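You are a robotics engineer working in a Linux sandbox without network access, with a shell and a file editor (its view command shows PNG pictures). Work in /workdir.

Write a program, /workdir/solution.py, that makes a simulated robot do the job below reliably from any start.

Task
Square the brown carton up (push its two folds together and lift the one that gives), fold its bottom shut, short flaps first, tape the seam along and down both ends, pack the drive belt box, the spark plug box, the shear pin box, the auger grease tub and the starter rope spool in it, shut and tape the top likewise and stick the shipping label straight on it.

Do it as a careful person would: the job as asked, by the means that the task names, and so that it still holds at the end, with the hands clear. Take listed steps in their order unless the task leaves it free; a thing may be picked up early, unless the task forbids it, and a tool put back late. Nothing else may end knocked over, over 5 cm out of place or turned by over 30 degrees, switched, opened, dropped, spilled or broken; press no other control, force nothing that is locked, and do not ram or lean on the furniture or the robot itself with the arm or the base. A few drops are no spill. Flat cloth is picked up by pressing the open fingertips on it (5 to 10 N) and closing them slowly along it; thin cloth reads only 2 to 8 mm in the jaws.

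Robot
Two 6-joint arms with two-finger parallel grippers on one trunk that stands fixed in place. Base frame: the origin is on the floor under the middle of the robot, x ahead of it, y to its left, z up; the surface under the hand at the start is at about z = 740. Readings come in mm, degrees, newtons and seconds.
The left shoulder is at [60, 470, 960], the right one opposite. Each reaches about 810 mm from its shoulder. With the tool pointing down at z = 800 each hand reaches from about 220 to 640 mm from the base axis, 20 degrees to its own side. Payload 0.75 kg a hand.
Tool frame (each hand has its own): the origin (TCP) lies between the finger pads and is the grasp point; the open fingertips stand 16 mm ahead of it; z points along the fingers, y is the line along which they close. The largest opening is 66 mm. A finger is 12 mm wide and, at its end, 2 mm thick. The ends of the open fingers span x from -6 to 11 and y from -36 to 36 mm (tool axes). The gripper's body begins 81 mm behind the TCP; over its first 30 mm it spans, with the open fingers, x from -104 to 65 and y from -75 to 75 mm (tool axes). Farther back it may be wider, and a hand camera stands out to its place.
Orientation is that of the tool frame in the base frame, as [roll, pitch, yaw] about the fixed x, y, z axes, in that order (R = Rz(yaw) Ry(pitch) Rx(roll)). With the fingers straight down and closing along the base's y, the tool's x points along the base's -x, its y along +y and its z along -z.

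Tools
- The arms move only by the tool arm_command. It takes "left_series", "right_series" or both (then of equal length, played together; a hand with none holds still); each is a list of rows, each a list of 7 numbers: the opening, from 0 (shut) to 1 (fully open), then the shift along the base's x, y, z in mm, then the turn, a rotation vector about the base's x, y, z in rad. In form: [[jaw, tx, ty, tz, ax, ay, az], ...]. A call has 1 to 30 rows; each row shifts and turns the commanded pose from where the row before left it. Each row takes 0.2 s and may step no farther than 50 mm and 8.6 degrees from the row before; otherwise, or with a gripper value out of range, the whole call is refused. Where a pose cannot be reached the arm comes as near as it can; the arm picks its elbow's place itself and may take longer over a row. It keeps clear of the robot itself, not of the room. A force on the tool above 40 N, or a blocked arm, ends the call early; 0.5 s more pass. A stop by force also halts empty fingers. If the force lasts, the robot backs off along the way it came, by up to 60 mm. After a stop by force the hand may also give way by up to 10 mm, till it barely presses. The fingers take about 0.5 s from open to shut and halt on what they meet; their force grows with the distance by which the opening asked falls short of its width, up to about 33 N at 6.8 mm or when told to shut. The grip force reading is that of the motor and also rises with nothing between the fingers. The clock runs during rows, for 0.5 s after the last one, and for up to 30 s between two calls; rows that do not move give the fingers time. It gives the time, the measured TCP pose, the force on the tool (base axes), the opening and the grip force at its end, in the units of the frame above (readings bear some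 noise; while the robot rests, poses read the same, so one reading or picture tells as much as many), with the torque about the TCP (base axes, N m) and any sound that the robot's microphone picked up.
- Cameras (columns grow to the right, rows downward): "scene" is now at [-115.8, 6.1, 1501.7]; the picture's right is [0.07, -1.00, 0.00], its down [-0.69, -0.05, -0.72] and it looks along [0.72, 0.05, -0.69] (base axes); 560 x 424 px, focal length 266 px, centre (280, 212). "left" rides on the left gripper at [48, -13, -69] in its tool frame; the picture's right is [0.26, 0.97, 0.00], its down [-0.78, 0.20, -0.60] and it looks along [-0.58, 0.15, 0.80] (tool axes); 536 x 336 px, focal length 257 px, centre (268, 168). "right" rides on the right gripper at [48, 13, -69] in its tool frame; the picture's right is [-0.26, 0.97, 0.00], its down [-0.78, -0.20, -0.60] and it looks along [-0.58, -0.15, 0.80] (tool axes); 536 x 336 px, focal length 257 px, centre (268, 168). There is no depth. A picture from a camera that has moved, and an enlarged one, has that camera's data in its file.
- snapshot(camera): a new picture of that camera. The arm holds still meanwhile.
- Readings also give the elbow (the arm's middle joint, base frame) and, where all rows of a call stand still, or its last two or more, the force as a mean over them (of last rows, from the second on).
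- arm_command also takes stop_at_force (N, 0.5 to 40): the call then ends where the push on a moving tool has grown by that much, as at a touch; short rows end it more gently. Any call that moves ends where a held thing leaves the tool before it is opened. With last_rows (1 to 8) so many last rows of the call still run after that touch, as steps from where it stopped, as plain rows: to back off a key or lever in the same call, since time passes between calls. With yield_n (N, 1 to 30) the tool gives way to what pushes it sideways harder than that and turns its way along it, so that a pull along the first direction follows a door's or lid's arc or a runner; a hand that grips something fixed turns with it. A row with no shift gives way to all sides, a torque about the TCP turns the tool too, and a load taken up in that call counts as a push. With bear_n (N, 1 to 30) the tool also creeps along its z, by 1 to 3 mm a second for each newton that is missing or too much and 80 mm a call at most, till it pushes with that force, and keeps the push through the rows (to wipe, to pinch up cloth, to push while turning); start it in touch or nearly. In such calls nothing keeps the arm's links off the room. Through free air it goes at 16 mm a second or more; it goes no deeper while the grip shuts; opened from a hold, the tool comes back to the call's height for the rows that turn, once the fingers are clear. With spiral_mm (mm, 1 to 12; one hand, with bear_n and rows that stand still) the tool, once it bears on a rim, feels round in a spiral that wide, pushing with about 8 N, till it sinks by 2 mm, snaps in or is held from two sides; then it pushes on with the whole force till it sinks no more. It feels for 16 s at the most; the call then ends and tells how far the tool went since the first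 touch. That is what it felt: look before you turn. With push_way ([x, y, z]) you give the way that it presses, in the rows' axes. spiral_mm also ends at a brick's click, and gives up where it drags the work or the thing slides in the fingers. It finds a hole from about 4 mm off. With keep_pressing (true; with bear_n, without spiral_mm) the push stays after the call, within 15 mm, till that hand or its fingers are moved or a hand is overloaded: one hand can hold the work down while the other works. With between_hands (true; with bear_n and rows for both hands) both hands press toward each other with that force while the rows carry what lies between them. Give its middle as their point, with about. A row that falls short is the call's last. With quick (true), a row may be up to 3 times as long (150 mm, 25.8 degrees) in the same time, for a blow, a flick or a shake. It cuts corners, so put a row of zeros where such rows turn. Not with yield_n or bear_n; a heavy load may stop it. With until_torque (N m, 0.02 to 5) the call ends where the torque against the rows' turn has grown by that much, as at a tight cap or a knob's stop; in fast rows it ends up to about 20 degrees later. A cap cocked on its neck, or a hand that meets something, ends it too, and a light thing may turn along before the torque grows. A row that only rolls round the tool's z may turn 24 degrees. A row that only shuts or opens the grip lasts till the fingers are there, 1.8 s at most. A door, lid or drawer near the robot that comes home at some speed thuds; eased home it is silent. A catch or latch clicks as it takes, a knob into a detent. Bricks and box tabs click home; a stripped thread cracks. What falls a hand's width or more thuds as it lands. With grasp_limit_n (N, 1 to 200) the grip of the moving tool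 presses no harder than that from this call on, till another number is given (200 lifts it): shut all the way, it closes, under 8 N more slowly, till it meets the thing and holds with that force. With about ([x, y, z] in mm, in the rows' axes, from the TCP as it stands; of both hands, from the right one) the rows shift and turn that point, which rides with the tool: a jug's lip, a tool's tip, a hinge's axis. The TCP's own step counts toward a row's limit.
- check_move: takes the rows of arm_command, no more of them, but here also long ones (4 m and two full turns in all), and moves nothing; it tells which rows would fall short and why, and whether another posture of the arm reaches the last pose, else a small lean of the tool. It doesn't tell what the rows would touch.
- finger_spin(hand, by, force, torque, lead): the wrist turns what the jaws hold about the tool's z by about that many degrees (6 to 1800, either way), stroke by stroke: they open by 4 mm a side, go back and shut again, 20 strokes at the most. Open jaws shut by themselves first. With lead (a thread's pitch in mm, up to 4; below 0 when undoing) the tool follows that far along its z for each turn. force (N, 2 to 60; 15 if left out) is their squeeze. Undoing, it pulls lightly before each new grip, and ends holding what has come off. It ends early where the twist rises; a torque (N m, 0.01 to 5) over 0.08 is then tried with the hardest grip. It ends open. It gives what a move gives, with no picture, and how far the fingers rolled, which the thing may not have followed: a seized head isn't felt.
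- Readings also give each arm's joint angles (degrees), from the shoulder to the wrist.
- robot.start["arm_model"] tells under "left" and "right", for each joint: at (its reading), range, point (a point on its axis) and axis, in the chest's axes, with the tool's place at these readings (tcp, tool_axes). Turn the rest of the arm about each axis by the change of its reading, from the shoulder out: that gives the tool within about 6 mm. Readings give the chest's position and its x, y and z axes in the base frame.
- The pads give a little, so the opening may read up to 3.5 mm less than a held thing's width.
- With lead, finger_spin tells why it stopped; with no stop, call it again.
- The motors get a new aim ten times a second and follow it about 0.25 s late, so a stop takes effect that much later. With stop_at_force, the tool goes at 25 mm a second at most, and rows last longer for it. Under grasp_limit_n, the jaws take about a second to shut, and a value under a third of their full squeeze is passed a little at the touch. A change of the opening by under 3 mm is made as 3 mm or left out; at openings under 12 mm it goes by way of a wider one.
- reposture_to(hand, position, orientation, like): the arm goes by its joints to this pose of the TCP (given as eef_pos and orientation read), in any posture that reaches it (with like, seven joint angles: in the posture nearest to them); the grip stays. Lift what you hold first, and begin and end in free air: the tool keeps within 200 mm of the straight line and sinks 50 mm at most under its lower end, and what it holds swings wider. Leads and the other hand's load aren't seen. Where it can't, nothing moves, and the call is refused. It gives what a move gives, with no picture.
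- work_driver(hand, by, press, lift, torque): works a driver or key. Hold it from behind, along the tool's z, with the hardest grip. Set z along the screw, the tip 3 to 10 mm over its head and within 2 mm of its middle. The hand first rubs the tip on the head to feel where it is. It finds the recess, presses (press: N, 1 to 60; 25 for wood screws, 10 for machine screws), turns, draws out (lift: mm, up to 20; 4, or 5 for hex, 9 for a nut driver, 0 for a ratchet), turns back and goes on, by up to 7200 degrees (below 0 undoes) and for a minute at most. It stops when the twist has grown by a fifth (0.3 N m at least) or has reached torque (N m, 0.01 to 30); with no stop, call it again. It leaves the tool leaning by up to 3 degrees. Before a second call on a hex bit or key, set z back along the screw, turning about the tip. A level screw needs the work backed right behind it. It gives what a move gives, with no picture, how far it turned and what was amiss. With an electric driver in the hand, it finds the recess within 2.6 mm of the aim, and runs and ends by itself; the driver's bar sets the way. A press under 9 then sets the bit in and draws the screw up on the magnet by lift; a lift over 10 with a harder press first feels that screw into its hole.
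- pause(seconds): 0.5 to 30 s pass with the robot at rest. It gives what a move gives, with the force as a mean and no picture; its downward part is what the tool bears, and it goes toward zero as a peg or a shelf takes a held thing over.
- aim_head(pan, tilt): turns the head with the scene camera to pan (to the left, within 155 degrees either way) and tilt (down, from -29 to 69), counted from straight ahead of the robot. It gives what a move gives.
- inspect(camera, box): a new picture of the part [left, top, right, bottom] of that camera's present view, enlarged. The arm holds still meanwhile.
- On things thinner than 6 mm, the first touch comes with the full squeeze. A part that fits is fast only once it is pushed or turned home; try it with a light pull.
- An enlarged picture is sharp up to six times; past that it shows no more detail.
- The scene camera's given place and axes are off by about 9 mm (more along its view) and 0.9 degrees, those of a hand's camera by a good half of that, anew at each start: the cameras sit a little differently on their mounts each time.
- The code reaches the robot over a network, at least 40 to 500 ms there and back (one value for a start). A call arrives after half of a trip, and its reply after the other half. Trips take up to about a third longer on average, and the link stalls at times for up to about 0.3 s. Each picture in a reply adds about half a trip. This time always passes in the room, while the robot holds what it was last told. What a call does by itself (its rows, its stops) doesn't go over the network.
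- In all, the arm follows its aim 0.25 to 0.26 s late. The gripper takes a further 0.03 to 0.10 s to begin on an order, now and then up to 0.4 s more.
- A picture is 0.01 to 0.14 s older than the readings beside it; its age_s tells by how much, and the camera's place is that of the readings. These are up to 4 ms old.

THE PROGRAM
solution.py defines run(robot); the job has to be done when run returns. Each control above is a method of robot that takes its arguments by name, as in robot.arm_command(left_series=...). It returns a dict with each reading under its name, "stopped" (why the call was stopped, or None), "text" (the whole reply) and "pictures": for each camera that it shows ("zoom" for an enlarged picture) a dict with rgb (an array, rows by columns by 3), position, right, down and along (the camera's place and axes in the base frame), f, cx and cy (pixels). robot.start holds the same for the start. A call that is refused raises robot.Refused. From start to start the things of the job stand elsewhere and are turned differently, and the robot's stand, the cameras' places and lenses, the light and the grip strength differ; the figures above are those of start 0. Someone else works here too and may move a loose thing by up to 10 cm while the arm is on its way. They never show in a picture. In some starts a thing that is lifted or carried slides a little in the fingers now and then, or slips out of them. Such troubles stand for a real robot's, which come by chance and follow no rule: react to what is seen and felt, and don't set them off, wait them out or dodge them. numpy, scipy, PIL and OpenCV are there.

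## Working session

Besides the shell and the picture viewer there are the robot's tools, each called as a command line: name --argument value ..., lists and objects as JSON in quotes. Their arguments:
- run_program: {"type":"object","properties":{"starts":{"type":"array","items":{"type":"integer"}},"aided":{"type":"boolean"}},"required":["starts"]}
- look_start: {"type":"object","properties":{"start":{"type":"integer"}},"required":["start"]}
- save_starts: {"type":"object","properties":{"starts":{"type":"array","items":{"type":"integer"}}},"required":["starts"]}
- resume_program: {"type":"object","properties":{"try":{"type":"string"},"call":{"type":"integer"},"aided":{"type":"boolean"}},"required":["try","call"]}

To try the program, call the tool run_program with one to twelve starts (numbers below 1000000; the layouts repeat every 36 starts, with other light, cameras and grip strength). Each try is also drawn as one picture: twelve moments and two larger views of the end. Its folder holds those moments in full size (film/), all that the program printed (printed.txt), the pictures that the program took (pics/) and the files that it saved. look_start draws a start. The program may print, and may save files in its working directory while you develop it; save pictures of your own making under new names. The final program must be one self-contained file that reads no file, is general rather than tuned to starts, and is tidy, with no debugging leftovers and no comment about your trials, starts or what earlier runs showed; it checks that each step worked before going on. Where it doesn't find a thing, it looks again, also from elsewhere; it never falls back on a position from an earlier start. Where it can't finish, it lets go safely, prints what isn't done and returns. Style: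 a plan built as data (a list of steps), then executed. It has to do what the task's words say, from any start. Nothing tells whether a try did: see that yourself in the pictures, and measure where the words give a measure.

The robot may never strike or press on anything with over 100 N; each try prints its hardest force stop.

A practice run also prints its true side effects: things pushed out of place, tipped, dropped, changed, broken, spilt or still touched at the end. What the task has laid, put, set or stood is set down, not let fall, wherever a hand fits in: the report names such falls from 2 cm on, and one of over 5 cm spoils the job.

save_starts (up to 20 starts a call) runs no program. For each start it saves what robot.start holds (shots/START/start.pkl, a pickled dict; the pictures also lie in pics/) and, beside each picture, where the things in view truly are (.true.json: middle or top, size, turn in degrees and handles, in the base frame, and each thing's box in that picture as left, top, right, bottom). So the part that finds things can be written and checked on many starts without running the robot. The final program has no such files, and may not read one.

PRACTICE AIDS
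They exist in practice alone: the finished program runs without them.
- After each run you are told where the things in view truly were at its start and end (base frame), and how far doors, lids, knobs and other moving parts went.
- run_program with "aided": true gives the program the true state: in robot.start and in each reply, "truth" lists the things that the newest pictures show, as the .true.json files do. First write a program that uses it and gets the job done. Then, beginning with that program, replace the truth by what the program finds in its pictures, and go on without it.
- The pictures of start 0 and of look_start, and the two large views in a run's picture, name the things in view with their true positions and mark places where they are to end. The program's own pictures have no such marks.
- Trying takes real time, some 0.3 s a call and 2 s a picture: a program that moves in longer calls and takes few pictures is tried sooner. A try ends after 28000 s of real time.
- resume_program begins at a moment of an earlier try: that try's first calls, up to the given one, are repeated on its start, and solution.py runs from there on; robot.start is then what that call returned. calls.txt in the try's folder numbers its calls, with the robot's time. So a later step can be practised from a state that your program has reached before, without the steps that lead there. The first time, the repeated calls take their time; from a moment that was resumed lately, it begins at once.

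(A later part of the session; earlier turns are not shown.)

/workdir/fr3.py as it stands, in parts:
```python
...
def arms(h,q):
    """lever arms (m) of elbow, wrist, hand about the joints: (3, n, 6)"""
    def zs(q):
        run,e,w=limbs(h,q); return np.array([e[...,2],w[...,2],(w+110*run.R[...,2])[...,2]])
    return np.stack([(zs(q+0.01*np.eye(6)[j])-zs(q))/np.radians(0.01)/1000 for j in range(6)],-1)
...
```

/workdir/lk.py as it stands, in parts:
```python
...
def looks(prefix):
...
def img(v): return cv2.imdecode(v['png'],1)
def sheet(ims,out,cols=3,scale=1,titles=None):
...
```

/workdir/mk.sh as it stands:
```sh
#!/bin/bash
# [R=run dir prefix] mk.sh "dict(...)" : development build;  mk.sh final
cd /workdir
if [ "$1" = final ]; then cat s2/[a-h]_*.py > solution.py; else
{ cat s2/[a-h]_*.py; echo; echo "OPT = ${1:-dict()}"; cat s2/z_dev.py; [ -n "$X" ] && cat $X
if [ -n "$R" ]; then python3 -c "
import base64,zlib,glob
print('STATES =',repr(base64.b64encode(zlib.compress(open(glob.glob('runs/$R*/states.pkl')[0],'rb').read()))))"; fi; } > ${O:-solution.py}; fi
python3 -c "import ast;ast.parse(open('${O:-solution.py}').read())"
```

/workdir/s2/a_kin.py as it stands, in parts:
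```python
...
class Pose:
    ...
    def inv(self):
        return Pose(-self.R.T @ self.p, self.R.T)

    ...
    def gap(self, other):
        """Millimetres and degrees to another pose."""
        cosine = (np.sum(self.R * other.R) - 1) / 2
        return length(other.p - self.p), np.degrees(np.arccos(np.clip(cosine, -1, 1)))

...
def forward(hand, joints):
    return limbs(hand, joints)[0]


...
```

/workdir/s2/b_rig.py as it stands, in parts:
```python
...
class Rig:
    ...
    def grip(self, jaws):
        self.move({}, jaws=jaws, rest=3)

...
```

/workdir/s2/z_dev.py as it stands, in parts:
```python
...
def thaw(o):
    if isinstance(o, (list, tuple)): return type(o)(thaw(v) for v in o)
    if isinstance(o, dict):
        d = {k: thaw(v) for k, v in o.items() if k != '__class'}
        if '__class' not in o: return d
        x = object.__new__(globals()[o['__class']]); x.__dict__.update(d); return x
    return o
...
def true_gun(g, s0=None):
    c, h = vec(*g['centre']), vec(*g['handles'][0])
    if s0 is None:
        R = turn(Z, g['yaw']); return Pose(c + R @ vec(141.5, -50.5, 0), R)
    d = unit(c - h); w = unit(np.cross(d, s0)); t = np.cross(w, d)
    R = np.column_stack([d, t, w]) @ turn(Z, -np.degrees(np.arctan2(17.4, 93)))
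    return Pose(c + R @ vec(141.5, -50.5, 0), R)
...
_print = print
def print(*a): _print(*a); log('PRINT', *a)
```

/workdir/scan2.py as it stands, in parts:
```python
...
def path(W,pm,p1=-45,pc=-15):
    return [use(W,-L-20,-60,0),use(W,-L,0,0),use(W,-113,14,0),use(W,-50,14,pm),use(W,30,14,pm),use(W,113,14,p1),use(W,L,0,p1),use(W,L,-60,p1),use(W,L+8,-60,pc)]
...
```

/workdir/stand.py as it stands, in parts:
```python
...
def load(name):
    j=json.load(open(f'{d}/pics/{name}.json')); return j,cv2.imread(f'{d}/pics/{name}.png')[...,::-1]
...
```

```bash
cd /workdir/s2 && sed -n 331,640p g_job.py; cat h_plan.py
```

```text
        rig.move({'right': path[3:-2]}, step=20)
        rig.move({'right': path[-2]}, step=10, push={'right': -3 * Z})
        rig.grip({'right': 40})
        rig.move({'right': path[-1]})
        self.stand_back_and_look(carton.at(level(*FOLDING_PLACE[:2], ON_FLAPS, FOLDING_PLACE[2])))

    def slide_to(self, place, _within):
        goal = level(*place[:2], self.carton.rim.p[2], place[2])
        if np.abs(self.carton.flaps[list(SHORT_SIDES)]).max() < 20:
            self.lead_by_flap(goal)
        else:
            self.push_by_corners(goal)

    def lead_by_flap(self, goal):
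        """One hand pinches a standing short flap and leads the carton over the bench."""
        rig, carton = self.rig, self.carton
        variants = []
        for hand, side, share in itertools.product(HANDS, SHORT_SIDES, (1, 0.5)):
            flaps = [carton.at(carton.rim.toward(goal, t)).flap(side, carton.flaps[side]) for t in np.linspace(0, share, 7)]
            options = []
            for lean in (0, -20, 20):
                path = [flap @ tip_pose(45 * Z, axes(leaning(X, lean), Y)) for flap in flaps]
                options += both_rolls(30 * (1 - share) + 0.2 * abs(lean), [path[0].shifted(60 * Z), *path, path[-1].shifted(60 * Z)])
            variants.append({hand: options})
        (hand, path), = self.approach_to(carton, variants, 50).items()
        rig.move({hand: path[1]}, step=15)
        rig.grip({hand: 0})
        rig.move({hand: path[2:-1]}, step=15)
        rig.settle({hand: path[-2]})
        rig.grip({hand: 30})
        rig.move({hand: path[-1]})
        self.stand_back_and_look(carton.at(path[-2] @ path[1].inv() @ carton.rim))

    def push_by_corners(self, goal):
        """Both hands take two opposite corners between their fingers; with the gun in the right, the left pushes one alone."""
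        carton, alone = self.carton, self.holds_gun()
        depth = 65 if carton.rim.p[2] > UPRIGHT + 30 else 45
        shift, spin = goal.p - carton.rim.p, np.radians(wrap(goal.yaw - carton.rim.yaw))
        variants = []
        for share, corner in itertools.product((1, 0.6), grid((-1, 1), (-1, 1))):
            steps = [carton.at(carton.rim.toward(goal, t)) for t in np.linspace(0, share, 5)]
            lever = steps[2].rim.R @ vec(*(HALF * corner), 0)
            wobble = alone * abs(np.cross(lever, shift)[2] - 105 ** 2 * spin) / (length(shift) + 1)
            if lever @ (shift if alone else -Y) > 0 or wobble > 70:
                continue
            variants.append({hand: [option for lean in (45, 33, 22, 58) for option in both_rolls(
                25 * (1 - share) + 0.1 * abs(lean - 45) + 0.3 * wobble,
                [on_corner(carton, own, depth - 50, 55, lean), on_corner(carton, own, depth, 25, lean),
                 *(on_corner(step, own, depth, 0, lean) for step in steps),
                 on_corner(steps[-1], own, depth, 25, lean), on_corner(steps[-1], own, depth - 50, 55, lean)])]
                for hand, own in zip(HANDS, [corner] if alone else [corner, -corner])})
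        paths = self.approach_to(carton, variants, OPENING, touched=[])
        self.move_through(paths, 1, step=20)
        self.rig.settle({hand: path[1] for hand, path in paths.items()})
        self.move_through(paths, slice(2, -2), step=10)
        self.move_through(paths, slice(-2, None), step=20)
        self.stand_back_and_look(carton.at(paths['left'][-3] @ paths['left'][2].inv() @ carton.rim))

    def is_upright(self):
        return self.carton.stands and self.carton.rim.p[2] < UPRIGHT + 15

    def turn_over(self):
        """Both hands clamp two opposite corners and roll the carton about the diagonal between them."""
        rig, carton, depth = self.rig, self.carton, 82
        start = carton.rim @ level(0, 0, -depth, -azimuth(HALF))
        end = level(*TURNING_PLACE[:2], UPRIGHT - WALL + depth + 1, TURNING_PLACE[2])
        top = Pose([*end.p[:2], TABLE + 200], end.R)
        keys = [(start.shifted(70 * Z), 0, 40, 60), (start, 0, 40, 25), (start, 0, 40, 0), (start.shifted(40 * Z), 0, 40, 0), (top, 0, 30, 0)]
        keys += [(top, roll, 0, 0) for roll in range(0, 181, 30)]
        keys += [(end.shifted(40 * Z), 180, -28, 0), (end, 180, -28, 0), (end.shifted(15 * Z), 180, -28, 40), (end.shifted(120 * Z), 180, -28, 70)]
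        signs = {'left': 1, 'right': -1}

        def clamp(hand, way, frame, roll, tilt, gap):
            out, tilt = signs[hand] * X, min(tilt, 22) if hand == 'left' else tilt
            grip = tip_pose(signs[hand] * vec(length(HALF) - 31 + gap, 11.7, 0), axes(leaning(-out, 90 - tilt), np.cross(out, Z)))
            return frame @ Pose(0 * Z, turn(X, way * roll)) @ grip

        variants = [{hand: [(0, [clamp(hand, way, *key) for key in keys])] for hand in HANDS} for way in (1, -1)]
        paths = self.approach_to(self.carton, variants, OPENING, touched=[])
        self.move_through(paths, 1, step=20)
        rig.settle({hand: path[1] for hand, path in paths.items()})
        self.move_through(paths, 2, step=8)

        def carry(i, deeper, **how):
            inward = {hand: -signs[hand] * keys[i][0].R[:, 0] for hand in HANDS}
            rig.move({h: paths[h][i].shifted(deeper * inward[h]) for h in HANDS}, push={h: 12 * inward[h] for h in HANDS}, **how)
            return np.mean([(rig.pose(h).p - paths[h][i].p) @ inward[h] for h in HANDS])

        deeper = 0
        for _ in range(3):
            before, deeper = deeper, carry(2, deeper, rest=3)
            if deeper - before < 1.5:
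                break
        if deeper > 16:
            raise Stuck('the hands find no hold on the corners')
        for i in range(3, len(keys) - 2):
            carry(i, deeper, step=14)
        self.move_through(paths, -2, step=8)
        self.move_through(paths, -1)
        turned = carton.at(end @ Pose(0 * Z, turn(X, 180)) @ start.inv() @ carton.rim).from_other_end()
        self.done -= {'start', 'finish'}
        self.stand_back_and_look(turned.at(level(*turned.rim.p[:2], UPRIGHT, turned.rim.yaw)).facing_left())

    # -------------------------------------------- the flaps

    def reach_for_flaps(self, sides, keys, face, edgewise):
        """Brings each hand to one of two opposite flaps, and gives their paths through the keys that lie ahead of them."""
        carton = self.carton
        carton.shear = 90
        first = face * min(face * carton.flaps[list(sides)])
        keys = [(first - face * 18, 108, keys[0][2]), (first - face * 18, 60, keys[0][2]),
                *itertools.dropwhile(lambda key: face * key[0] < face * first, keys)]
        variant = {hand: [option for sway in (0, -5, 5, -10, 10, -20, 20) for option in both_rolls(
            0.2 * abs(sway), [on_flap(carton, side, key, face, sway, edgewise) for key in keys])[:2 - edgewise]]
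            for hand, side in zip(HANDS, sides)}
        return self.approach_to(carton, [variant], 0, carton.panels(without=sides)), [face * key[0] for key in keys]

    def bend_flaps(self, sides, keys, face, edgewise, hold, rest):
        """Leads two flaps through some keys and holds them at the farthest for some seconds, so that their creases set."""
        paths, angles = self.reach_for_flaps(sides, keys, face, edgewise)
        farthest = np.argmax(angles) + 1
        self.move_through(paths, slice(1, farthest), step=12)
        self.rig.wait(hold)
        self.move_through(paths, slice(farthest, None), step=15)
        self.carton.flaps[list(sides)] = rest
        self.stand_back_and_look(self.carton)

    def long_flaps_are_spread(self):
        return self.carton.flaps[list(LONG_SIDES)].max() < -9

    def spread_long_flaps(self):
        """Makes room between them for the gripper."""
        keys = [(-10, 55, 25), (-25, 52, 25), (-45, 50, 25), (-20, 60, 25), (-10, 110, 25)]
        self.bend_flaps((3, 1), keys, -1, True, 3, -17)

    def short_flaps_are_in(self):
        return self.carton.flaps[list(SHORT_SIDES)].min() > 33

    def fold_short_flaps_in(self):
        """Between the long flaps, still standing, they wedge the walls square."""
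        keys = [(0, 60, 15), (30, 58, 15), (60, 58, 15), (90, 52, 15), (100, 47, 15), (60, 55, 22), (15, 105, 22)]
        self.bend_flaps(SHORT_SIDES, keys, 1, False, 1, 50)

    def short_flaps_stay_down(self):
        return self.carton.flaps[list(SHORT_SIDES)].min() > 80

    def crease_short_flaps(self):
        """Bends them well past level, so that they stay down and the long flaps can pass over their edges."""
        keys = [(0, 60, 15), (35, 58, 15), (70, 55, 15), (100, 55, 15), (120, 55, 8), (135, 55, 3), (149, 55, 0),
                (130, 50, 5), (90, 45, 15), (20, 100, 15)]
        self.bend_flaps(SHORT_SIDES, keys, 1, True, 9, 87)

    def long_flaps_are_folded(self):
        return self.carton.flaps[list(LONG_SIDES)].min() > 41

    def fold_long_flaps(self):
        keys = [(0, 55, 45), (15, 55, 45), (30, 55, 45), (45, 52, 45), (60, 50, 45), (75, 48, 42), (94, 48, 42), (40, 60, 45), (10, 110, 45)]
        self.bend_flaps((3, 1), keys, 1, False, 5, 53)

    # -------------------------------------------- the tape

    def holds_gun(self):
        return self.gun.grip is not None

    def has_left_gun(self):
        return self.gun.grip is None

    @staticmethod
    def drooping(grip, angles):
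        """The tool's way while the gun's head rests on the bench and its handle swings in the jaws."""
        return [grip.shifted(190 * (grip.R[:, 0] * (1 - cos(angle)) + Z * sin(angle))) for angle in angles]

    def take_gun(self):
        rig, arm = self.rig, self.rig.arms['right']
        self.find_gun()
        options = []
        for skew in (0, -4, 4, -8, 8, -12, 12, -16, 16):
            grip = (self.gun.pose @ tip_pose(vec(-196.5, 33.5, -16), axes(-Z, -Y))).turned(Z, skew)
            options.append((0.5 * abs(skew), [grip.shifted(80 * Z), grip, *self.drooping(grip, (10, 20, 30, 40, 50))]))
        path = self.approach_to(self.gun, [{'right': options}], 50, enough=6)['right']
        rig.move({'right': path[1]}, step=15)
        rig.settle({'right': path[1]}, 1.5)
        rig.grip({'right': 0})
        if not 14 < rig.width('right') < 28:
            rig.grip({'right': 50})
            raise Stuck('the jaws have missed the handle')
        self.gun.taken_from, self.gun.grip = path[1], GUN_GRIP
        arm.load, arm.held = 4.5, placed(GUN_GRIP.inv(), GUN_BALLS)
        rig.move({'right': [*path[2:], path[-1].shifted(90 * Z)]}, step=20)
        self.park('right')
        self.find_gun_in_hand()

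    def put_gun_back(self):
        rig, arm, grip = self.rig, self.rig.arms['right'], self.gun.taken_from
        arc = self.drooping(grip, (55, 40, 30, 20, 10, 0))
        rig.travel({'right': inverse('right', arc[0].shifted(80 * Z), 1)}, self.obstacles())
        rig.move({'right': arc[:4]}, step=15)
        arm.load = 2.0
        rig.move({'right': arc[4:]}, step=10)
        self.gun.grip, arm.load, arm.held = None, 0.0, np.zeros((0, 4))
        rig.grip({'right': 50})
        rig.move({'right': grip.shifted(110 * Z)})
        self.park('right')
        self.find_gun()

    def rolling(self, x, z, lean):
        """The tool's pose for the roller's middle at (x, z) over the seam; the handle leans back by so much."""
        gun = Pose([x, 0, z], np.column_stack([-Z, -X, Y]) @ turn(Z, -lean))
        return self.carton.rim @ gun @ self.gun.grip

    def is_taped(self, part):
        return part in self.done

    def tape(self, part):
        """The left hand holds the carton down while the right rolls on the tape's start or its finish."""
        rig, carton, stroke = self.rig, self.carton, STROKES[part]
        rim, along = carton.rim, carton.rim.R[:, 0]
        if part == 'start':
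            holds = [(0.2 * abs(lean - 30), [rim @ tip_pose(vec(45, 0, z), axes(leaning(-X, lean), Y)) for z in (85, 3)])
                     for lean in (30, 20, 40)]
        else:
            holds = [(0.1 * abs(lean - 50), [(rim @ tip_pose(vec(-30, -55, z), axes(leaning(heading(way), lean), heading(way + 90)))).backed(back)
                                             for z, back in ((45, 50), (20, 0), (4, 0))])
                     for lean in (50, 38, 62) for way in (145, 125, 105, 90)]
        rolls = [(0.5 * abs(more), [self.rolling(x, z, lean + more) for x, z, lean, *_ in stroke]) for more in (0, -4, 4, -8, 8)]
        openings = {'left': OPENING if part == 'start' else 0, 'right': 0}
        choice = rig.choose([{'left': [option for hold in holds for option in both_rolls(*hold)], 'right': rolls}],
                            self.obstacles(carton), carton.panels(without=range(4)), openings, 10)
        hold = self.approach({'left': choice['left']}, openings, carton)['left']
        rig.move({'left': hold[1:]}, step=10)
        rig.press({'left': -20 * Z})
        carton.flaps[:] = 90
        poses = self.approach({'right': choice['right']})['right']
        for pose, (*_, ahead, down) in zip(poses[1:], stroke[1:]):
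            if ahead or down:
                rig.move({'right': pose}, step=5, push={'right': ahead * along - down * Z}, rest=1)
            else:
                rig.move({'right': pose}, step=12)
        self.park('right')
        rig.move({'left': hold[-2::-1]}, step=15)
        self.stand_back_and_look(carton)
        self.find_tape(part)

    # -------------------------------------------- the label

    def feeder_is_clear(self, *place):
        return length((self.feeder.pose @ (-140 * X) - self.carton.middle)[:2]) > 235 or self.is_at(*place)

    def holds_label(self):
        return 'label taken' in self.done

    def take_label(self):
        """Pinches the end that stands out from the feeder, and peels the label off."""
        rig = self.rig
        self.find_feeder()
        options = [option for tilt in (20, 27, 14, 34) for skew in (0, -12, 12, -24, 24) for option in both_rolls(
            0.3 * abs(tilt - 20) + 0.3 * abs(skew),
            [self.feeder.pose @ level(-42, 0, 0, skew) @ tip_pose(vec(x, 0, z), axes(leaning(X, 90 - tilt), Z))
             for x, z in ((-43, 50), (-38, 3), (0, 0), (-3, 15), (-18, 110))])]
        path = self.approach_to(self.feeder, [{'right': options}], 24)['right']
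        rig.move({'right': path[1]}, step=15)
        rig.settle({'right': path[1]})
        rig.move({'right': path[2]}, step=8)
        rig.grip({'right': 0})
        rig.move({'right': path[3]}, step=5)
        rig.move({'right': path[4]}, step=10)
        self.label_grip = self.feeder.pose.inv() @ path[2]
        rig.arms['right'].held = placed(self.label_grip.inv(), grid([40], (-35, 0, 35), (-55, 0), [8]))
        if self.label_is_in_hand():
            self.done.add('label taken')

    def label_is_on(self):
        return self.label is not None

    def lay_label(self):
        """Sets the label's hanging end on the top, and lets the rest down after it."""
        rig, arm = self.rig, self.rig.arms['right']

        def hinged(angle, back=0, up=0):
            return self.label_grip.shifted(vec(99 * (1 - cos(angle)) - back, 0, 99 * sin(angle) + up))

        stroke = [hinged(36, up=40), *map(hinged, (36, 25, 14, 4)), hinged(4, up=5), hinged(4, 30, 5), hinged(4, 60, 50)]
        options = [(cost, [self.carton.rim @ place @ pose for pose in stroke]) for cost, place in LABEL_PLACES]
        path = self.approach_to(self.carton, [{'right': options}], 0)['right']
        rig.move({'right': path[1:5]}, step=6)
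        arm.held = np.zeros((0, 4))
        rig.move({'right': path[5]}, jaws={'right': 12}, rest=4)
        rig.move({'right': path[6]}, step=5)
        rig.move({'right': path[7]}, step=10)
        self.stand_back_and_look(self.carton)
        self.find_label()

    def label_is_pressed(self):
        return 'label pressed' in self.done

    def press_label(self):
        """Dabs the label down all over, from its middle outward."""
        label, dabs = self.carton.rim @ self.label, (0, 22, 44, -22, -44)
        variants = [{hand: [option for lean in (0, -15, 15, -30, 30) for option in both_rolls(0.2 * abs(lean), [
            label @ tip_pose(vec(x, 0, z), axes(leaning(X, lean), Y)) for x, z in ((0, 50), *((x, 0) for x in dabs), (dabs[-1], 50))])]}
            for hand in HANDS]
        (hand, path), = self.approach_to(self.carton, variants, 44).items()
        for pose in path[1:-1]:
            self.rig.move({hand: pose.shifted(8 * Z)}, step=15)
            self.rig.move({hand: pose}, step=4, push={hand: -9 * Z}, rest=3)
            self.rig.move({hand: pose.shifted(8 * Z)}, step=4)
        self.rig.move({hand: path[-1]})
        self.done.add('label pressed')
        self.stand_back_and_look(self.carton)
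        self.find_label()


# ---------------------------------------------------------------- the plan

Step = namedtuple('Step', 'title do is_done arguments tries', defaults=((), 3))


def slide(purpose, place, within):
    return Step(f'slide the carton into reach {purpose}', Job.slide_to, Job.is_at, (place, within), 5)


def spread(end):
    return Step(f'spread the long {end} flaps', Job.spread_long_flaps, Job.long_flaps_are_spread)


def shut(end):
    return [Step(f'fold the short {end} flaps down', Job.crease_short_flaps, Job.short_flaps_stay_down),
            Step(f'fold the long {end} flaps', Job.fold_long_flaps, Job.long_flaps_are_folded)]


def tape(end):
    return [slide(f'to start taping its {end}', START_PLACE, 12),
            Step('take the tape gun', Job.take_gun, Job.holds_gun),
            Step(f'tape the {end} from one end', Job.tape, Job.is_taped, ('start',)),
            slide(f'to finish taping its {end}', FINISH_PLACE, 24),
            Step(f'tape the {end} to the other end', Job.tape, Job.is_taped, ('finish',)),
            Step('put the tape gun back', Job.put_gun_back, Job.has_left_gun)]


PLAN = [Step('look over the bench', Job.survey, Job.knows_the_bench),
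        Step('make room for the carton', Job.put_a_good_aside, Job.goods_are_at_hand, tries=14),
        Step('draw the flat carton into reach', Job.drag_flat_carton, Job.lies_to_hand, tries=6),
        Step('square the carton up', Job.square_up, Job.is_squared),
        Step('stand it bottom up', Job.stand_up, Job.stands),
        slide('to fold its bottom', FOLDING_PLACE, 16),
        Step('fold the short bottom flaps in', Job.fold_short_flaps_in, Job.short_flaps_are_in),
        spread('bottom'),
        *shut('bottom'),
        *tape('bottom'),
        Step('turn the carton over', Job.turn_over, Job.is_upright),
        slide('to pack it', PACKING_PLACE, 14),
        spread('top'),
        *(Step(f'pack the {name}', Job.pack, Job.is_packed, (i,), 4) for i, (name, *_) in enumerate(GOODS)),
        *shut('top'),
        *tape('top'),
        Step('slide the carton clear of the feeder', Job.slide_to, Job.feeder_is_clear, (LABELLING_PLACE, 20)),
        Step('take the label', Job.take_label, Job.holds_label),
        Step('lay the label on the carton', Job.lay_label, Job.label_is_on),
        Step('press the label on', Job.press_label, Job.label_is_pressed)]


def carry_out(job, step):
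    """Tries a step until its check holds; tells whether it does."""
    for _ in range(step.tries):
        if step.is_done(job, *step.arguments):
            return True
        try:
            step.do(job, *step.arguments)
        except Stuck as trouble:
            print(f'Trouble as I {step.title}: {trouble}.')
            job.recover()
    return step.is_done(job, *step.arguments)


def run(robot):
    job = Job(robot)
    for i, step in enumerate(PLAN):
        if not carry_out(job, step):
            print('Not done:', '; '.join(step.title for step in PLAN[i:]))
            return
    print('The carton is packed, taped and labelled.')
```

```bash
cd /workdir/s2 && cat z_dev.py; cat ../lk.py; cat ../lg.sh; cat ../rs.py
```

```text
# ================================================================ development harness
import pickle, time, base64, zlib, traceback
np.set_printoptions(precision=1, suppress=True, linewidth=220)
def log(*a):
    with open('log.txt', 'a') as f: _print(*a, file=f)
def I(v): return ' '.join('%d' % round(x) for x in v)
def freeze(o):
    if isinstance(o, (list, tuple)): return type(o)(freeze(v) for v in o)
    if isinstance(o, dict): return {k: freeze(v) for k, v in o.items()}
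    if hasattr(o, '__dict__') and type(o).__name__ in globals(): return {'__class': type(o).__name__, **freeze(o.__dict__)}
    return o
def thaw(o):
    if isinstance(o, (list, tuple)): return type(o)(thaw(v) for v in o)
    if isinstance(o, dict):
        d = {k: thaw(v) for k, v in o.items() if k != '__class'}
        if '__class' not in o: return d
        x = object.__new__(globals()[o['__class']]); x.__dict__.update(d); return x
    return o
SIDE_NAMES = ('left', 'front', 'right', 'back')
def true_carton(V, old=None):
    """V: name -> truth entry"""
    V = {k[13:]: t for k, t in V.items() if k.startswith('brown carton')}
    t = V['left wall']['now'] if 'left wall' in V else V['right wall']['now'] if 'right wall' in V else 180 - V['back wall']['now'] if 'back wall' in V else None
    if t is None: return None
    C = Carton(Pose(0 * Z), t, [np.nan] * 4, [np.nan] * 4); a, b = [], []
    for s, n in enumerate(SIDE_NAMES):
        k = '' if n == 'front' else n + ' wall'
        if k in V: a.append(C.wall(s) @ (-WALL / 2 * Z)); b.append(V[k]['centre'])
        for far, e in ((False, 'bottom'), (True, 'top')):
            f = V.get(f'{n} {e} flap')
            if f:
                (C.far_flaps if far else C.flaps)[s] = f['now']; F = C.flap(s, f['now'], far)
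                a += [F.p, F @ (38 * Z), F @ (50 * X), F @ (-50 * X)]; b += [f['pivot'], f['centre'], vec(*f['pivot']) + 50 * unit(f['axis']), vec(*f['pivot']) - 50 * unit(f['axis'])]
    if len(a) < 4: return None
    a, b = np.array(a), np.array(b, float)
    R = Rotation.align_vectors(b - b.mean(0), a - a.mean(0))[0].as_matrix(); C.rim = Pose(b.mean(0) - R @ a.mean(0), R)
    if R[2, 2] < -0.8: C = C.from_other_end()
    if C.stands: C = C.facing_left()
    return C
def true_gun(g, s0=None):
    c, h = vec(*g['centre']), vec(*g['handles'][0])
    if s0 is None:
        R = turn(Z, g['yaw']); return Pose(c + R @ vec(141.5, -50.5, 0), R)
    d = unit(c - h); w = unit(np.cross(d, s0)); t = np.cross(w, d)
    R = np.column_stack([d, t, w]) @ turn(Z, -np.degrees(np.arctan2(17.4, 93)))
    return Pose(c + R @ vec(141.5, -50.5, 0), R)
def show_carton(C):
    if C is None: return 'none'
    return f"{I(C.rim.p if C.stands else C.middle)} m{C.rim.yaw:.0f} t{C.shear:.0f} up{C.rim.R[2,2]:.2f} fl {C.flaps.round()} far {C.far_flaps.round()}"
class DevRig(Rig):
    def __init__(s, robot):
        Rig0.__init__(s, robot); s.n = OPT.get('call0', 0); s.T = {}; s.hist = []; s.shown = None; s.now = {}; s.tag = ''
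    def call(s, name, **kw):
        r = Rig0.call(s, name, **kw); s.n += 1
        s.now = {t['name']: t for t in r.get('truth', [])}; s.T.update(s.now)
        s.hist.append((s.n, name, s.tag, {k: v for k, v in r.items() if k not in ('pictures', 'arm_model', 'text')}))
        if r.get('stopped') or 'out of reach' in r['text']: log('   !!', r['text'].split('\n')[0][:250], r.get('stopped'))
        return r
    def drive(s, tracks, push):
        heard = len(s.sounds)
        try: Rig0.drive(s, tracks, push)
        finally:
            o = f"  #{s.n}"
            for h, t in tracks.items():
                m = s.tip(h); o += f" |{h[0]} {I(m)} e {I(m - forward(h, t[-1]) @ (TIP * Z))} F {I(s.reply[h + '_contact_force'])} w{s.width(h):.0f}"
            if 'MOCK' not in globals():
                try: w = show_carton(true_carton(s.now))
                except Exception: w = '?'
                if w != s.shown: o += ' || ' + w
                s.shown = w
            log(o, s.sounds[heard:])
Rig0, Rig = Rig, DevRig
class DevCameras(Cameras):
    taken = []
    def zoom(s, *a):
        v = Cameras0.zoom(s, *a); s.keep('scene', v); return v
    def whole(s):
        v = Cameras0.whole(s); s.keep('whole', v); return v
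    def from_hand(s, h):
        v = Cameras0.from_hand(s, h); s.keep(h, v); return v
    def keep(s, cam, v):
        if 'MOCK' not in globals():
            s.taken.append(dict(cam=cam, n=s.rig.n, f=v.f, middle=v.middle, place=(v.place.p, v.place.R), given=(v.given.p, v.given.R), png=cv2.imencode('.png', v.rgb)[1], truth=s.rig.now))
Cameras0, Cameras = Cameras, DevCameras
def beliefs(job): return freeze({k: v for k, v in job.__dict__.items() if k not in ('rig', 'cameras')})
LOOKS = []
def recorded(method):
    def wrapper(s, *a):
        s.cameras.taken.clear(); t0 = time.process_time()
        args = [('good', s.goods.index(x)) if isinstance(x, Good) else [s.goods.index(g) for g in x] if isinstance(x, list) else ('thing', type(x).__name__) if isinstance(x, (Carton, Gun, Feeder)) else x for x in a]
        rec = dict(kind=method.__name__, args=args, tag=s.rig.tag, before=beliefs(s), arms=freeze(s.rig.arms), reply={k: v for k, v in s.rig.reply.items() if k not in ('pictures', 'arm_model', 'text', 'truth')})
        try:
            rec['result'] = result = method(s, *a); return result
        finally:
            rec.update(views=list(s.cameras.taken), after=beliefs(s), T=dict(s.rig.T))
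            if 'MOCK' not in globals():
                with open('looks.pkl', 'ab') as f: pickle.dump(rec, f)
    wrapper.__name__ = method.__name__
    return wrapper
class TrueJob(Job):
    def read_good(s, good):
        t = s.rig.now.get(good.name)
        if t:
            if t['tilt'] > 10: log('   tilted', t)
            good.pose = level(*t['centre'], t['yaw'])
        return t
    @recorded
    def find_everything(s):
        s.cameras.whole(); s.cameras.tiles(); s.cameras.zoom(vec(700, 30, 850), 260); s.rig.now = T = s.rig.T
        for good in s.goods: s.read_good(good)
        C = true_carton(T); s.carton = Carton.lying(C.middle, C.rim.yaw)
        s.gun = Gun(true_gun(T['red tape gun'])); g = T['shipping label']; s.feeder = Feeder(level(*g['centre'], g['yaw'] + 90))
        if 'leaflet' in T: g = T['leaflet']; s.leaflet = Leaflet(level(*g['centre'][:2], TABLE, g['yaw'] + 90) @ Pose(-96 * X))
        log('   carton', show_carton(s.carton), 'leaflet', s.leaflet and I(s.leaflet.pose.p), 'gun', I(s.gun.pose.p), 'label', I(s.feeder.pose.p), [I([*g.pose.p[:2], g.pose.yaw]) for g in s.goods])
    @recorded
    def find_goods(s, goods):
        for good in goods:
            if 'MOCK' in globals(): good.packed = s.carton.holds(good.pose.p); continue
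            if len(goods) == 1 and good.pose: s.cameras.zoom(good.pose.p, 110)
            else: s.rig.call('snapshot', camera='scene') if good is goods[0] else 0
            was = good.pose
            if not s.read_good(good):
                s.cameras.whole()
                if not s.read_good(good): log('   not seen', good.name)
            good.packed = bool(good.pose and s.carton.holds(good.pose.p))
            if was and length(was.p - good.pose.p) > 3: log('   good', good.name, I(was.p), '->', I(good.pose.p), 'yaw %d' % wrap(good.pose.yaw - was.yaw, 180))
    def read_carton(s):
        C = true_carton(s.rig.now)
        if C is None: log('   carton not seen'); return s.carton
        log('   carton', show_carton(C), '   expected', show_carton(s.carton)[:22])
        for a, b in ((C.flaps, s.carton.flaps), (C.far_flaps, s.carton.far_flaps)): a[np.isnan(a)] = b[np.isnan(a)]
        if C.stands: C.rim = level(*C.rim.p[:2], ON_FLAPS if C.rim.p[2] > 880 else UPRIGHT, C.rim.yaw)
        return C
    @recorded
    def find_carton(s):
        s.cameras.zoom(s.carton.middle, 180)
        if 'MOCK' not in globals(): s.carton = s.read_carton()
    @recorded
    def has_moved(s, thing, hand):
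        if 'MOCK' in globals(): return False
        if thing is s.carton:
            s.cameras.zoom(s.carton.middle, 180); C = true_carton(s.rig.now)
            moved = C is not None and length((C.middle - s.carton.middle)[:2]) > 6
        else:
            s.cameras.from_hand(hand); now = s.rig.now
            s.cameras.zoom(thing.pose @ (-130 * X * (thing is s.gun)), 110 + 60 * (thing is s.gun)); now = {**now, **s.rig.now}
            t = now.get(thing.name if isinstance(thing, Good) else 'red tape gun' if thing is s.gun else 'shipping label')
            moved = t is not None and length((true_gun(t).p if thing is s.gun else vec(*t['centre'])) - thing.pose.p) > 5
        if moved: log('   MOVED', type(thing).__name__)
        return moved
    @recorded
    def find_gun(s):
        s.cameras.zoom(s.gun.pose @ (-140 * X), 170)
        if 'red tape gun' in s.rig.now and 'MOCK' not in globals():
            g = s.rig.now['red tape gun']; s.gun.pose = true_gun(g); log('   gun', g['centre'], g['yaw'], g['tilt'])
    @recorded
    def find_gun_in_hand(s):
        if 'MOCK' in globals(): return
        s.cameras.from_hand('right'); P = s.rig.pose('right'); s.cameras.zoom(P @ s.gun.grip.inv() @ (-120 * X), 170)
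        s.gun.grip = true_gun(s.rig.T['red tape gun'], -P.R[:, 1]).inv() @ P
        s.rig.arms['right'].held = placed(s.gun.grip.inv(), GUN_BALLS)
        log('   grip', s.gun.grip.p, 'droop %.0f' % np.degrees(np.arcsin(s.gun.grip.R[0, 2])))
    @recorded
    def find_tape(s, part):
        s.cameras.zoom(s.carton.rim.p, 130); s.done.add(part)
    @recorded
    def find_feeder(s):
        s.cameras.zoom(s.feeder.pose.p, 110)
        g = s.rig.now.get('shipping label')
        if g: s.feeder = Feeder(level(*g['centre'], g['yaw'] + 90))
    @recorded
    def label_is_in_hand(s):
        s.cameras.from_hand('right'); s.cameras.zoom(s.feeder.pose.p + 40 * Z, 130); log('   label', s.rig.T.get('shipping label')); return True
    @recorded
    def find_label(s):
        s.cameras.zoom(s.carton.rim.p, 130); g = s.rig.now.get('shipping label')
        if 'MOCK' in globals(): s.label = LABEL_PLACES[0][1]; return
        s.label = s.carton.rim.inv() @ level(*g['centre'], g['yaw'] + 90); log('   label', s.label.p, '%.1f' % s.label.yaw, g['tilt'], g['foot_top_z'])
def run(robot):
    job = TrueJob(robot) if OPT.get('aided', True) else DevJob(robot); first = 0; states = {}; t0 = time.time()
    if 'STATES' in globals():
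        S = pickle.loads(zlib.decompress(base64.b64decode(STATES))); t = min(S, key=lambda t: abs(t - robot.start['clock']))
        first, job.rig.n, b, arms, job.cameras.scene_error, job.rig.T, scene = S[t]; job.__dict__.update(thaw(b)); job.rig.arms = thaw(arms); log('resumed', t, robot.start['clock'])
        first = [p.title for p in PLAN].index(first[0], max(0, first[1] - 4)); states = {k: v for k, v in S.items() if k < t}
        job.cameras.scene = thaw(scene); job.cameras.scene.rgb = np.zeros((424, 560, 3), np.uint8)
    try:
        for i, step in list(enumerate(PLAN))[first:]:
            if step.title == OPT.get('until'):
                if 'experiment' in globals(): experiment(job)
                break
            job.rig.tag = step.title; log(f"== {i} {step.title} #{job.rig.n} t{job.rig.reply['clock']:.0f} real {time.time() - t0:.0f}")
            scene = job.cameras.scene and {k: v for k, v in freeze(job.cameras.scene).items() if k != 'rgb'}
            states[job.rig.reply['clock']] = ((step.title, i), job.rig.n, beliefs(job), freeze(job.rig.arms), job.cameras.scene_error, dict(job.rig.T), scene)
            if not carry_out(job, step): print('NOT DONE', step.title); log('NOT DONE'); break
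        else: print('ALL DONE')
    except Exception:
        e = traceback.format_exc(); log(e); print('CRASH in', job.rig.tag, e[-300:])
    finally:
        pickle.dump(states, open('states.pkl', 'wb')); pickle.dump(job.rig.hist, open('hist.pkl', 'wb')); log(f"end #{job.rig.n} t{job.rig.reply['clock']:.0f} real {time.time() - t0:.0f}")
_print = print
def print(*a): _print(*a); log('PRINT', *a)
import pickle,glob,cv2,numpy as np
def looks(prefix):
    out=[]
    for d in sorted(glob.glob('/workdir/runs/'+prefix+'*')):
        try: f=open(d+'/looks.pkl','rb')
        except OSError: continue
        while True:
            try: r=pickle.load(f)
            except EOFError: break
            r['run']=d.split('/')[-1]; out.append(r)
    return out
def img(v): return cv2.imdecode(v['png'],1)
def sheet(ims,out,cols=3,scale=1,titles=None):
    h=max(i.shape[0] for i in ims); w=max(i.shape[1] for i in ims); rows=(len(ims)+cols-1)//cols
    W=np.zeros((rows*h,cols*w,3),np.uint8)
    for k,i in enumerate(ims):
        i=np.ascontiguousarray(i.copy())
        if titles: cv2.putText(i,str(titles[k]),(3,14),0,0.5,(0,0,0),3); cv2.putText(i,str(titles[k]),(3,14),0,0.5,(255,255,0),1)
        W[k//cols*h:k//cols*h+i.shape[0],k%cols*w:k%cols*w+i.shape[1]]=i
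    if scale!=1: W=cv2.resize(W,None,fx=scale,fy=scale,interpolation=cv2.INTER_AREA)
    cv2.imwrite(out,W[...,::-1])
#!/bin/bash
# lg.sh run from to
cut -c1-215 runs/$1*/log.txt | sed -n "/$2/,/${3:-ZZZ}/p" | sed 's/ far .*\]//; s/ far .*//; s/up1.00 //; s/nan/-/g; s/\. / /g; s/  */ /g; s/expected.*//'
# rs.py run-prefix : resume points (call numbers) of a run
import pickle,sys,glob
d=glob.glob('runs/'+sys.argv[1]+'*')[0]
S=pickle.load(open(d+'/states.pkl','rb'))
C=[l.split() for l in open(d+'/calls.txt') if l[0].isdigit()]
for t,v in S.items():
    c=[int(x[0]) for x in C if abs(float(x[1])-t)<0.06]
    print(d,round(t,1),v[0],'#',v[1],'call',c[-1:] )
```

```bash
cd /workdir && ls runs | tail -12; ./lg.sh 082_start22 "tape the top from one end" "put the tape gun back" | tail -70
```

```text
078_start4
078_start5
079_start12
079_start18
079_start22
079_start3
080_start22
081_start12
082_start12
082_start22
082_start30
082_start5
== 28 tape the top from one end #437 t841 real 1073
 #438 |l 319 125 926 e 0 -1 -3 F -3 4 0 w66 || 350 94 843 m134 t93 fl [- - 89 48.] 
 #439 |l 317 126 928 e -2 0 -1 F 3 -5 1 w66 
 #441 |l 322 124 855 e 3 -2 8 F -1 0 12 w65 || 350 94 843 m134 t93 fl [90 81 90 80.] 
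 #442 |l 321 126 847 e -1 2 -8 F 3 -7 30 w66 || 350 94 843 m134 t93 fl [90 90 90 90.] 
 #443 |r 598 -138 964 e 1 0 0 F -9 -1 -4 w22 
 #444 |r 584 -124 889 e 0 0 -3 F -1 0 -3 w22 
 #445 |r 569 -106 894 e -5 8 2 F 13 -2 -7 w22 rip
 #446 |r 566 -102 934 e -8 11 2 F 3 -3 -8 w23 || 350 95 843 m134 t92 fl [90 90 90 90.] rip
 #447 |r 562 -101 962 e -1 2 2 F 9 3 -5 w23 
 #448 |r 532 -69 1002 e -1 3 1 F 6 4 -4 w23 
 #449 |r 527 -67 1004 e 6 -8 -1 F 11 0 2 w22 rip
 #450 |r 494 -25 1032 e 20 -15 7 F 8 -6 -1 w24 
 #451 |r 461 17 1046 e 29 -16 9 F 8 -8 5 w27 
 #452 |r 451 16 1072 e 2 1 7 F 0 0 -8 w22 snap
 #453 |r 506 -43 1072 e 1 0 -3 F -6 -4 -6 w22 || 349 95 843 m134 t92 fl [90 90 90 90.] 
 #454 |r 356 -444 1024 e 0 0 0 F 4 1 -3 w22 
 #455 |l 315 128 922 e -3 2 -7 F 0 1 -3 w66 || 347 99 843 m134 t92 fl [90 90 90 90.] 
 #456 |l 357 444 1024 e 1 -1 -1 F 0 0 -4 w66 || 347 99 843 m134 t92 fl [90 90 - 90.] 
 carton 347 99 843 m134 t92 fl [90 90 - 90.] 
== 29 slide the carton into reach to finish taping its top #458 t884 real 1174
 #459 |l 322 260 849 e 0 1 0 F 1 0 1 w66 || 347 99 843 m134 t92 fl [90 90 - 90.] 
 #461 |l 322 229 799 e 0 0 0 F -2 2 3 w66 
 #462 |l 331 28 797 e 0 1 -2 F -2 4 2 w66 || 389 -66 843 m152 t92 fl [90 90 - 90.] 
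 #463 |l 313 77 849 e 1 -2 0 F 2 -3 -4 w66 || 390 -66 843 m152 t92 fl [90 90 - 90.] 
 #464 |l 356 444 1027 e 0 0 3 F 0 -1 -3 w66 || 390 -66 843 m152 t92 fl [- 90 90 -] 
 carton 390 -66 843 m152 t92 fl [- 90 90 -] 
== 30 tape the top to the other end #465 t902 real 1210
 #466 |l 436 7 919 e -1 0 -2 F -4 4 1 w0 || 390 -66 843 m152 t92 fl [90 90 90 90.] 
 #468 |l 443 -32 852 e 2 -1 4 F 1 -1 4 w0 
 #469 |l 443 -33 851 e -1 -1 -1 F 3 -3 27 w0 
 #470 |r 471 -87 1107 e 2 2 0 F -5 -3 -7 w22 
 #471 |r 468 -89 1105 e -1 0 -2 F 7 5 -1 w22 
 #472 |r 471 -91 1057 e 2 -1 1 F 4 4 -2 w22 
 #473 |r 462 -84 1050 e -2 3 -1 F 4 2 13 w22 rip
 #474 |r 389 -50 1054 e -3 -1 1 F 5 4 6 w22 rip, rip, rip
 #475 |r 311 -7 1049 e 0 0 -1 F 0 -6 3 w22 rip
 #476 |r 230 36 1030 e -1 1 -5 F 2 -6 0 w22 rip, rip, rip
 #477 |r 221 39 1058 e -2 0 3 F 2 1 -7 w22 
 #478 |r 162 71 1022 e 1 0 -4 F 2 -7 -6 w22 
 #479 |r 143 81 971 e 0 0 1 F 2 -7 -4 w22 
 #480 |r 169 68 971 e 13 -6 0 F -6 10 -6 w24 rip
 #481 |r 175 66 947 e 19 -8 -6 F -5 0 -2 w25 rip, snap, rip
 #482 |r 176 66 930 e 20 -8 -4 F -6 4 -1 w25 
 #483 |r 155 73 951 e 0 -2 -1 F -1 3 -7 w24 
 #484 |r 189 59 1022 e 1 2 2 F -1 1 -6 w23 
 #485 |r 217 43 1083 e 0 0 0 F 0 1 -7 w23 snap
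 #486 |r 262 19 1127 e 0 0 1 F 0 0 -8 w23 
 #487 |r 356 -444 1021 e 0 0 -3 F 5 1 -3 w23 
 #488 |l 437 7 917 e 0 1 -4 F 5 -4 -1 w0 
 #489 |l 357 444 1024 e 0 0 0 F 4 -2 2 w0 || 390 -66 843 m152 t92 fl [- 90 90 -] 
 carton 390 -66 843 m152 t92 fl [- 90 90 -] 
== 31 put the tape gun back #491 t956 real 1335
```

```bash
cd /workdir && ./lg.sh 082_start5 "tape the top from one end" "put the tape gun back" | tail -60; python3 rs.py 082_start22 | tail -12
```

```text
== 28 tape the top from one end #509 t980 real 1270
 #510 |l 316 130 922 e -1 3 -7 F -1 0 2 w66 || 347 94 843 m133 t91 fl [- - 88 52.] 
 #511 |l 316 127 928 e 0 -1 -1 F 4 -5 0 w66 
 #513 |l 319 122 857 e 3 -5 10 F -1 0 11 w66 || 347 94 843 m133 t91 fl [89 79 89 80.] 
 #514 |l 318 125 849 e -1 2 -9 F 6 -7 21 w66 || 347 94 843 m133 t91 fl [90 90 90 90.] 
 #515 |r 590 -145 966 e 0 -2 1 F -10 -2 -5 w22 
 #516 |r 578 -129 890 e 1 0 -2 F 2 0 -3 w22 
 #517 |r 564 -118 894 e -2 1 2 F 13 -3 -6 w22 rip
 #518 |r 563 -114 929 e -4 4 -3 F 4 -4 -8 w22 rip
 #519 |r 554 -107 958 e -3 1 -4 F 6 2 -7 w22 
 #520 |r 527 -74 1003 e 0 2 2 F 2 1 -6 w22 || 347 95 843 m133 t91 fl [90 90 90 90.] 
 #521 |r 511 -60 998 e -4 3 -8 F 8 4 1 w22 rip
 #522 |r 464 -11 1019 e -4 3 -7 F 1 -1 -4 w21 rip, rip
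 #523 |r 423 34 1031 e -3 2 -7 F -4 -7 -1 w21 rip, rip
 #524 |r 444 12 1069 e 0 -1 2 F 0 1 -7 w21 
 #525 |r 501 -46 1076 e 2 0 0 F -5 -4 -5 w21 snap
 #526 |r 356 -442 1024 e 0 2 -1 F 6 1 -3 w21 
 #527 |l 315 129 922 e -1 2 -7 F 0 0 -4 w66 || 344 98 843 m133 t91 fl [90 90 90 90.] 
 #528 |l 355 443 1024 e -1 -1 0 F 2 0 -3 w66 || 344 98 843 m132 t91 fl [90 90 - 90.] 
 carton 344 98 843 m132 t91 fl [90 90 - 90.] 
== 29 slide the carton into reach to finish taping its top #530 t1024 real 1368
 #531 |l 324 258 848 e 0 0 -1 F 2 0 2 w66 || 344 98 843 m132 t91 fl [90 90 - 90.] 
 #533 |l 323 227 800 e 0 0 1 F -3 1 3 w66 
 #534 |l 332 28 800 e 0 1 1 F -2 5 4 w66 || 388 -67 843 m151 t91 fl [90 90 - 90.] 
 #535 |l 315 77 847 e 2 -1 -2 F 2 -3 -5 w66 
 #536 |l 353 440 1025 e -3 -4 1 F 0 0 -2 w66 || 388 -67 843 m151 t91 fl [- 90 90 -] 
 carton 388 -67 843 m151 t91 fl [- 90 90 -] 
== 30 tape the top to the other end #537 t1043 real 1399
 #538 |l 437 8 923 e 1 3 1 F -5 4 0 w0 || 388 -67 843 m151 t91 fl [90 90 90 90.] 
 #539 |l 437 5 920 e 1 0 -1 F -5 4 0 w0 
 #541 |l 439 -34 854 e -2 -1 6 F -3 3 7 w0 
 #542 |l 439 -35 853 e 0 -1 -1 F 1 -1 29 w0 
 #543 |r 467 -93 1107 e 1 0 -1 F -6 -4 -8 w21 
 #544 |r 467 -91 1056 e 0 1 -1 F 8 6 -1 w21 
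 #545 |r 461 -88 1050 e -1 2 -2 F 2 0 11 w21 rip
 #546 |r 386 -51 1052 e -4 -1 -2 F 5 4 5 w21 rip, rip
 #547 |r 310 -4 1050 e 0 2 -1 F 0 -4 1 w21 rip, rip
 #548 |r 230 38 1033 e -1 1 -3 F 1 -8 0 w22 rip, rip
 #549 |r 223 42 1063 e 0 1 7 F -1 -2 -7 w22 
 #550 |r 160 76 1022 e -1 0 -6 F 2 -9 -5 w21 
 #551 |r 144 85 972 e 1 0 1 F 1 -9 -4 w21 
 #552 |r 169 72 969 e 13 -7 -2 F -7 12 -5 w23 rip
 #553 |r 171 72 950 e 16 -7 -3 F -8 4 -2 w23 rip
 #554 |r 172 72 932 e 16 -7 -4 F -8 4 -2 w23 snap, rip
 #555 |r 155 79 949 e 0 0 -4 F -2 4 -6 w23 
 #556 |r 188 61 1025 e 0 1 3 F -1 7 -4 w23 
 #557 |r 215 45 1083 e -2 0 0 F 0 0 -7 w22 snap
 #558 |r 263 21 1130 e 2 1 2 F -1 0 -8 w22 
 #559 |r 358 -443 1023 e 1 1 -1 F 5 0 -3 w22 
 #560 |l 438 5 912 e 1 1 -9 F 4 -4 -1 w0 
 #561 |l 357 446 1027 e 1 2 3 F 4 0 1 w0 || 388 -67 843 m151 t91 fl [- 90 90 -] 
 carton 388 -67 843 m151 t91 fl [- 90 90 -] 
== 31 put the tape gun back #563 t1100 real 1515
runs/082_start22 748.9 ('fold the short top flaps down', 24) # 401 call [399]
runs/082_start22 782.2 ('fold the long top flaps', 25) # 410 call [409]
runs/082_start22 805.1 ('slide the carton into reach to start taping its top', 26) # 417 call [416]
runs/082_start22 823.4 ('take the tape gun', 27) # 427 call [426]
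runs/082_start22 841.3 ('tape the top from one end', 28) # 437 call [435]
runs/082_start22 883.5 ('slide the carton into reach to finish taping its top', 29) # 458 call [456]
runs/082_start22 901.6 ('tape the top to the other end', 30) # 465 call [464]
runs/082_start22 956.2 ('put the tape gun back', 31) # 491 call [489]
runs/082_start22 976.6 ('slide the carton clear of the feeder', 32) # 498 call [497]
runs/082_start22 992.9 ('take the label', 33) # 505 call [504]
runs/082_start22 1006.8 ('lay the label on the carton', 34) # 516 call [514]
runs/082_start22 1040.3 ('press the label on', 35) # 530 call [528]
```

```bash
cd /workdir && export OMP_NUM_THREADS=1 && O=/tmp/dev.py ./mk.sh "dict()" && cat > /tmp/t1.py <<'E'
import sys,pickle
sys.path.insert(0,'/tmp')
from dev import *
import dev
for run,(a,b) in (('082_start22',(441,456)),('082_start5',(513,528))):
    H=pickle.load(open(f'/workdir/runs/{run}/hist.pkl','rb'))
    S=pickle.load(open(f'/workdir/runs/{run}/states.pkl','rb'))
    st=[v for v in S.values() if v[0][0]=='tape the top from one end'][0]
    B=thaw(st[2]); arms=thaw(st[3]); C=B['carton']; grip=B['gun'].grip
    dev._print(run,'grip',grip.p)
    for n,name,tag,r in H:
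        if a<=n<=b:
            q=np.delete(r['right_joint angles'],2)+arms['right'].offset
            P=forward('right',q); G=C.rim.inv()@P@grip.inv()
            t={x['name']:x for x in r.get('truth',[])}
            s=''
            if 'red tape gun' in t:
                g=t['red tape gun']
                try:
                    Gt=C.rim.inv()@true_gun(g,-P.R[:,1]); s=f"true {Gt.p} gap {G.gap(Gt)[1]:.1f}"
                except Exception as e: s=str(g)
            dev._print(n,name,'believed roller',G.p,s,r.get('heard'), r['right_width'])
E
python3 /tmp/t1.py
```

```text
082_start22 grip [-205.8   30.9   -6.2]
441 arm_command believed roller [-288.4  444.6   26.9] true [-288.2  444.2   27. ] gap 0.1 None 21.6
442 arm_command believed roller [-288.5  444.5   27.2] true [-289.3  442.9   24.9] gap 0.8 None 21.6
443 arm_command believed roller [-173.5    0.6   17.2] true [-174.2    1.1   18.2] gap 0.4 None 21.6
444 arm_command believed roller [-139.8   -0.3  -35.2] true [-140.8   -0.6  -32. ] gap 0.7 None 21.6
445 arm_command believed roller [-118.8    1.3  -32.2] true [-126.1    2.6  -43. ] gap 3.9 rip 22.3
446 arm_command believed roller [-114.1    3.9    6.3] true [-125.8    4.5  -11.9] gap 6.4 rip 23.0
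447 arm_command believed roller [-119.6    1.1   18.5] true [-129.7   -1.6    4.3] gap 5.5 None 22.7
448 arm_command believed roller [-104.8   -0.5   20.1] true [-117.8   -2.5    8.9] gap 5.5 None 22.7
449 arm_command believed roller [-110.2   -0.1   11.9] true [-121.3   -0.5    4.5] gap 3.9 rip 22.3
450 arm_command believed roller [-93.9  -8.9  13.9] true [-119.9   -5.1    4.8] gap 7.8 None 23.8
451 arm_command believed roller [-70.8 -17.2  15.3] true [-115.1  -11.3    7.3] gap 12.2 None 27.0
452 arm_command believed roller [-30.   -4.   58.1] true [-29.2  -3.6  55.1] gap 1.3 snap 21.6
453 arm_command believed roller [-71.5  -0.2  86.4] true [-69.7  -1.3  84.5] gap 1.9 None 21.6
454 arm_command believed roller [-287.7  441.5   28.9] true [-288.7  440.2   21.7] gap 2.5 None 21.6
455 arm_command believed roller [-287.4  443.4   28.4] true [-288.8  441.5   21.7] gap 2.6 None 21.6
456 arm_command believed roller [-287.5  443.3   28.7] true [-288.1  442.2   21.7] gap 2.5 None 21.6
082_start5 grip [-207.6   31.    -6.2]
513 arm_command believed roller [-304.1  432.7   21.6] true [-303.8  431.6   22.1] gap 0.3 None 21.4
514 arm_command believed roller [-304.1  432.7   21.6] true [-302.   433.7   23.2] gap 0.8 None 21.4
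515 arm_command believed roller [-174.4    3.1   17.4] true [-172.7    7.4   20. ] gap 0.9 None 21.8
516 arm_command believed roller [-141.4   -1.3  -33.9] true [-139.8    0.8  -31.6] gap 0.5 None 21.8
517 arm_command believed roller [-123.8    3.   -32. ] true [-125.     5.8  -35.1] gap 1.2 rip 21.8
518 arm_command believed roller [-121.2    4.2    1.5] true [-125.1    7.4   -6.4] gap 2.8 rip 22.1
519 arm_command believed roller [-119.     2.1   14.3] true [-123.1    5.8    5.9] gap 3.0 None 22.1
520 arm_command believed roller [-104.4   -2.2   20.6] true [-111.9    1.1   13.4] gap 3.3 None 22.1
521 arm_command believed roller [-91.    3.2  10.2] true [-88.5   4.2  11.5] gap 0.7 rip 21.8
522 arm_command believed roller [-50.4   4.    9.9] true [-46.1   6.6  12.7] gap 1.2 rip, rip 21.4
523 arm_command believed roller [-10.9   3.1   9.8] true [-5.2  4.1 12.4] gap 1.6 rip, rip 21.4
524 arm_command believed roller [-27.6   0.3  53.6] true [-23.3   0.6  57.2] gap 1.7 None 21.4
525 arm_command believed roller [-72.8  -1.7  88. ] true [-68.9   0.4  91.1] gap 1.1 snap 21.4
526 arm_command believed roller [-301.6  428.    21.9] true [-300.7  425.9   20.7] gap 0.9 None 21.4
527 arm_command believed roller [-301.4  429.2   21.5] true [-299.3  425.3   20. ] gap 1.4 None 21.4
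528 arm_command believed roller [-301.2  430.6   21. ] true [-299.1  429.2   20.6] gap 0.7 None 21.4
```

```bash
cd /workdir && cat > /tmp/t2.py <<'E'
from lk import *
L=looks('082')
R=[r for r in L if r['kind']=='find_tape']
sheet([img(r['views'][0]) for r in R],'/tmp/a.png',4,0.85,[r['run'][4:]+' '+r['args'][0] for r in R])
from collections import Counter
print(Counter((r['run'],r['kind']) for r in L))
E
PYTHONPATH=/workdir python3 /tmp/t2.py
```

```text
Traceback (most recent call last):
  File "/tmp/t2.py", line 1, in <module>
    from lk import *
  File "/workdir/lk.py", line 1, in <module>
    import pickle,glob,cv2,numpy as np
ModuleNotFoundError: No module named 'cv2'
```

View /tmp/a.png

```text
The path /tmp/a.png does not exist. Please provide a valid path.
```

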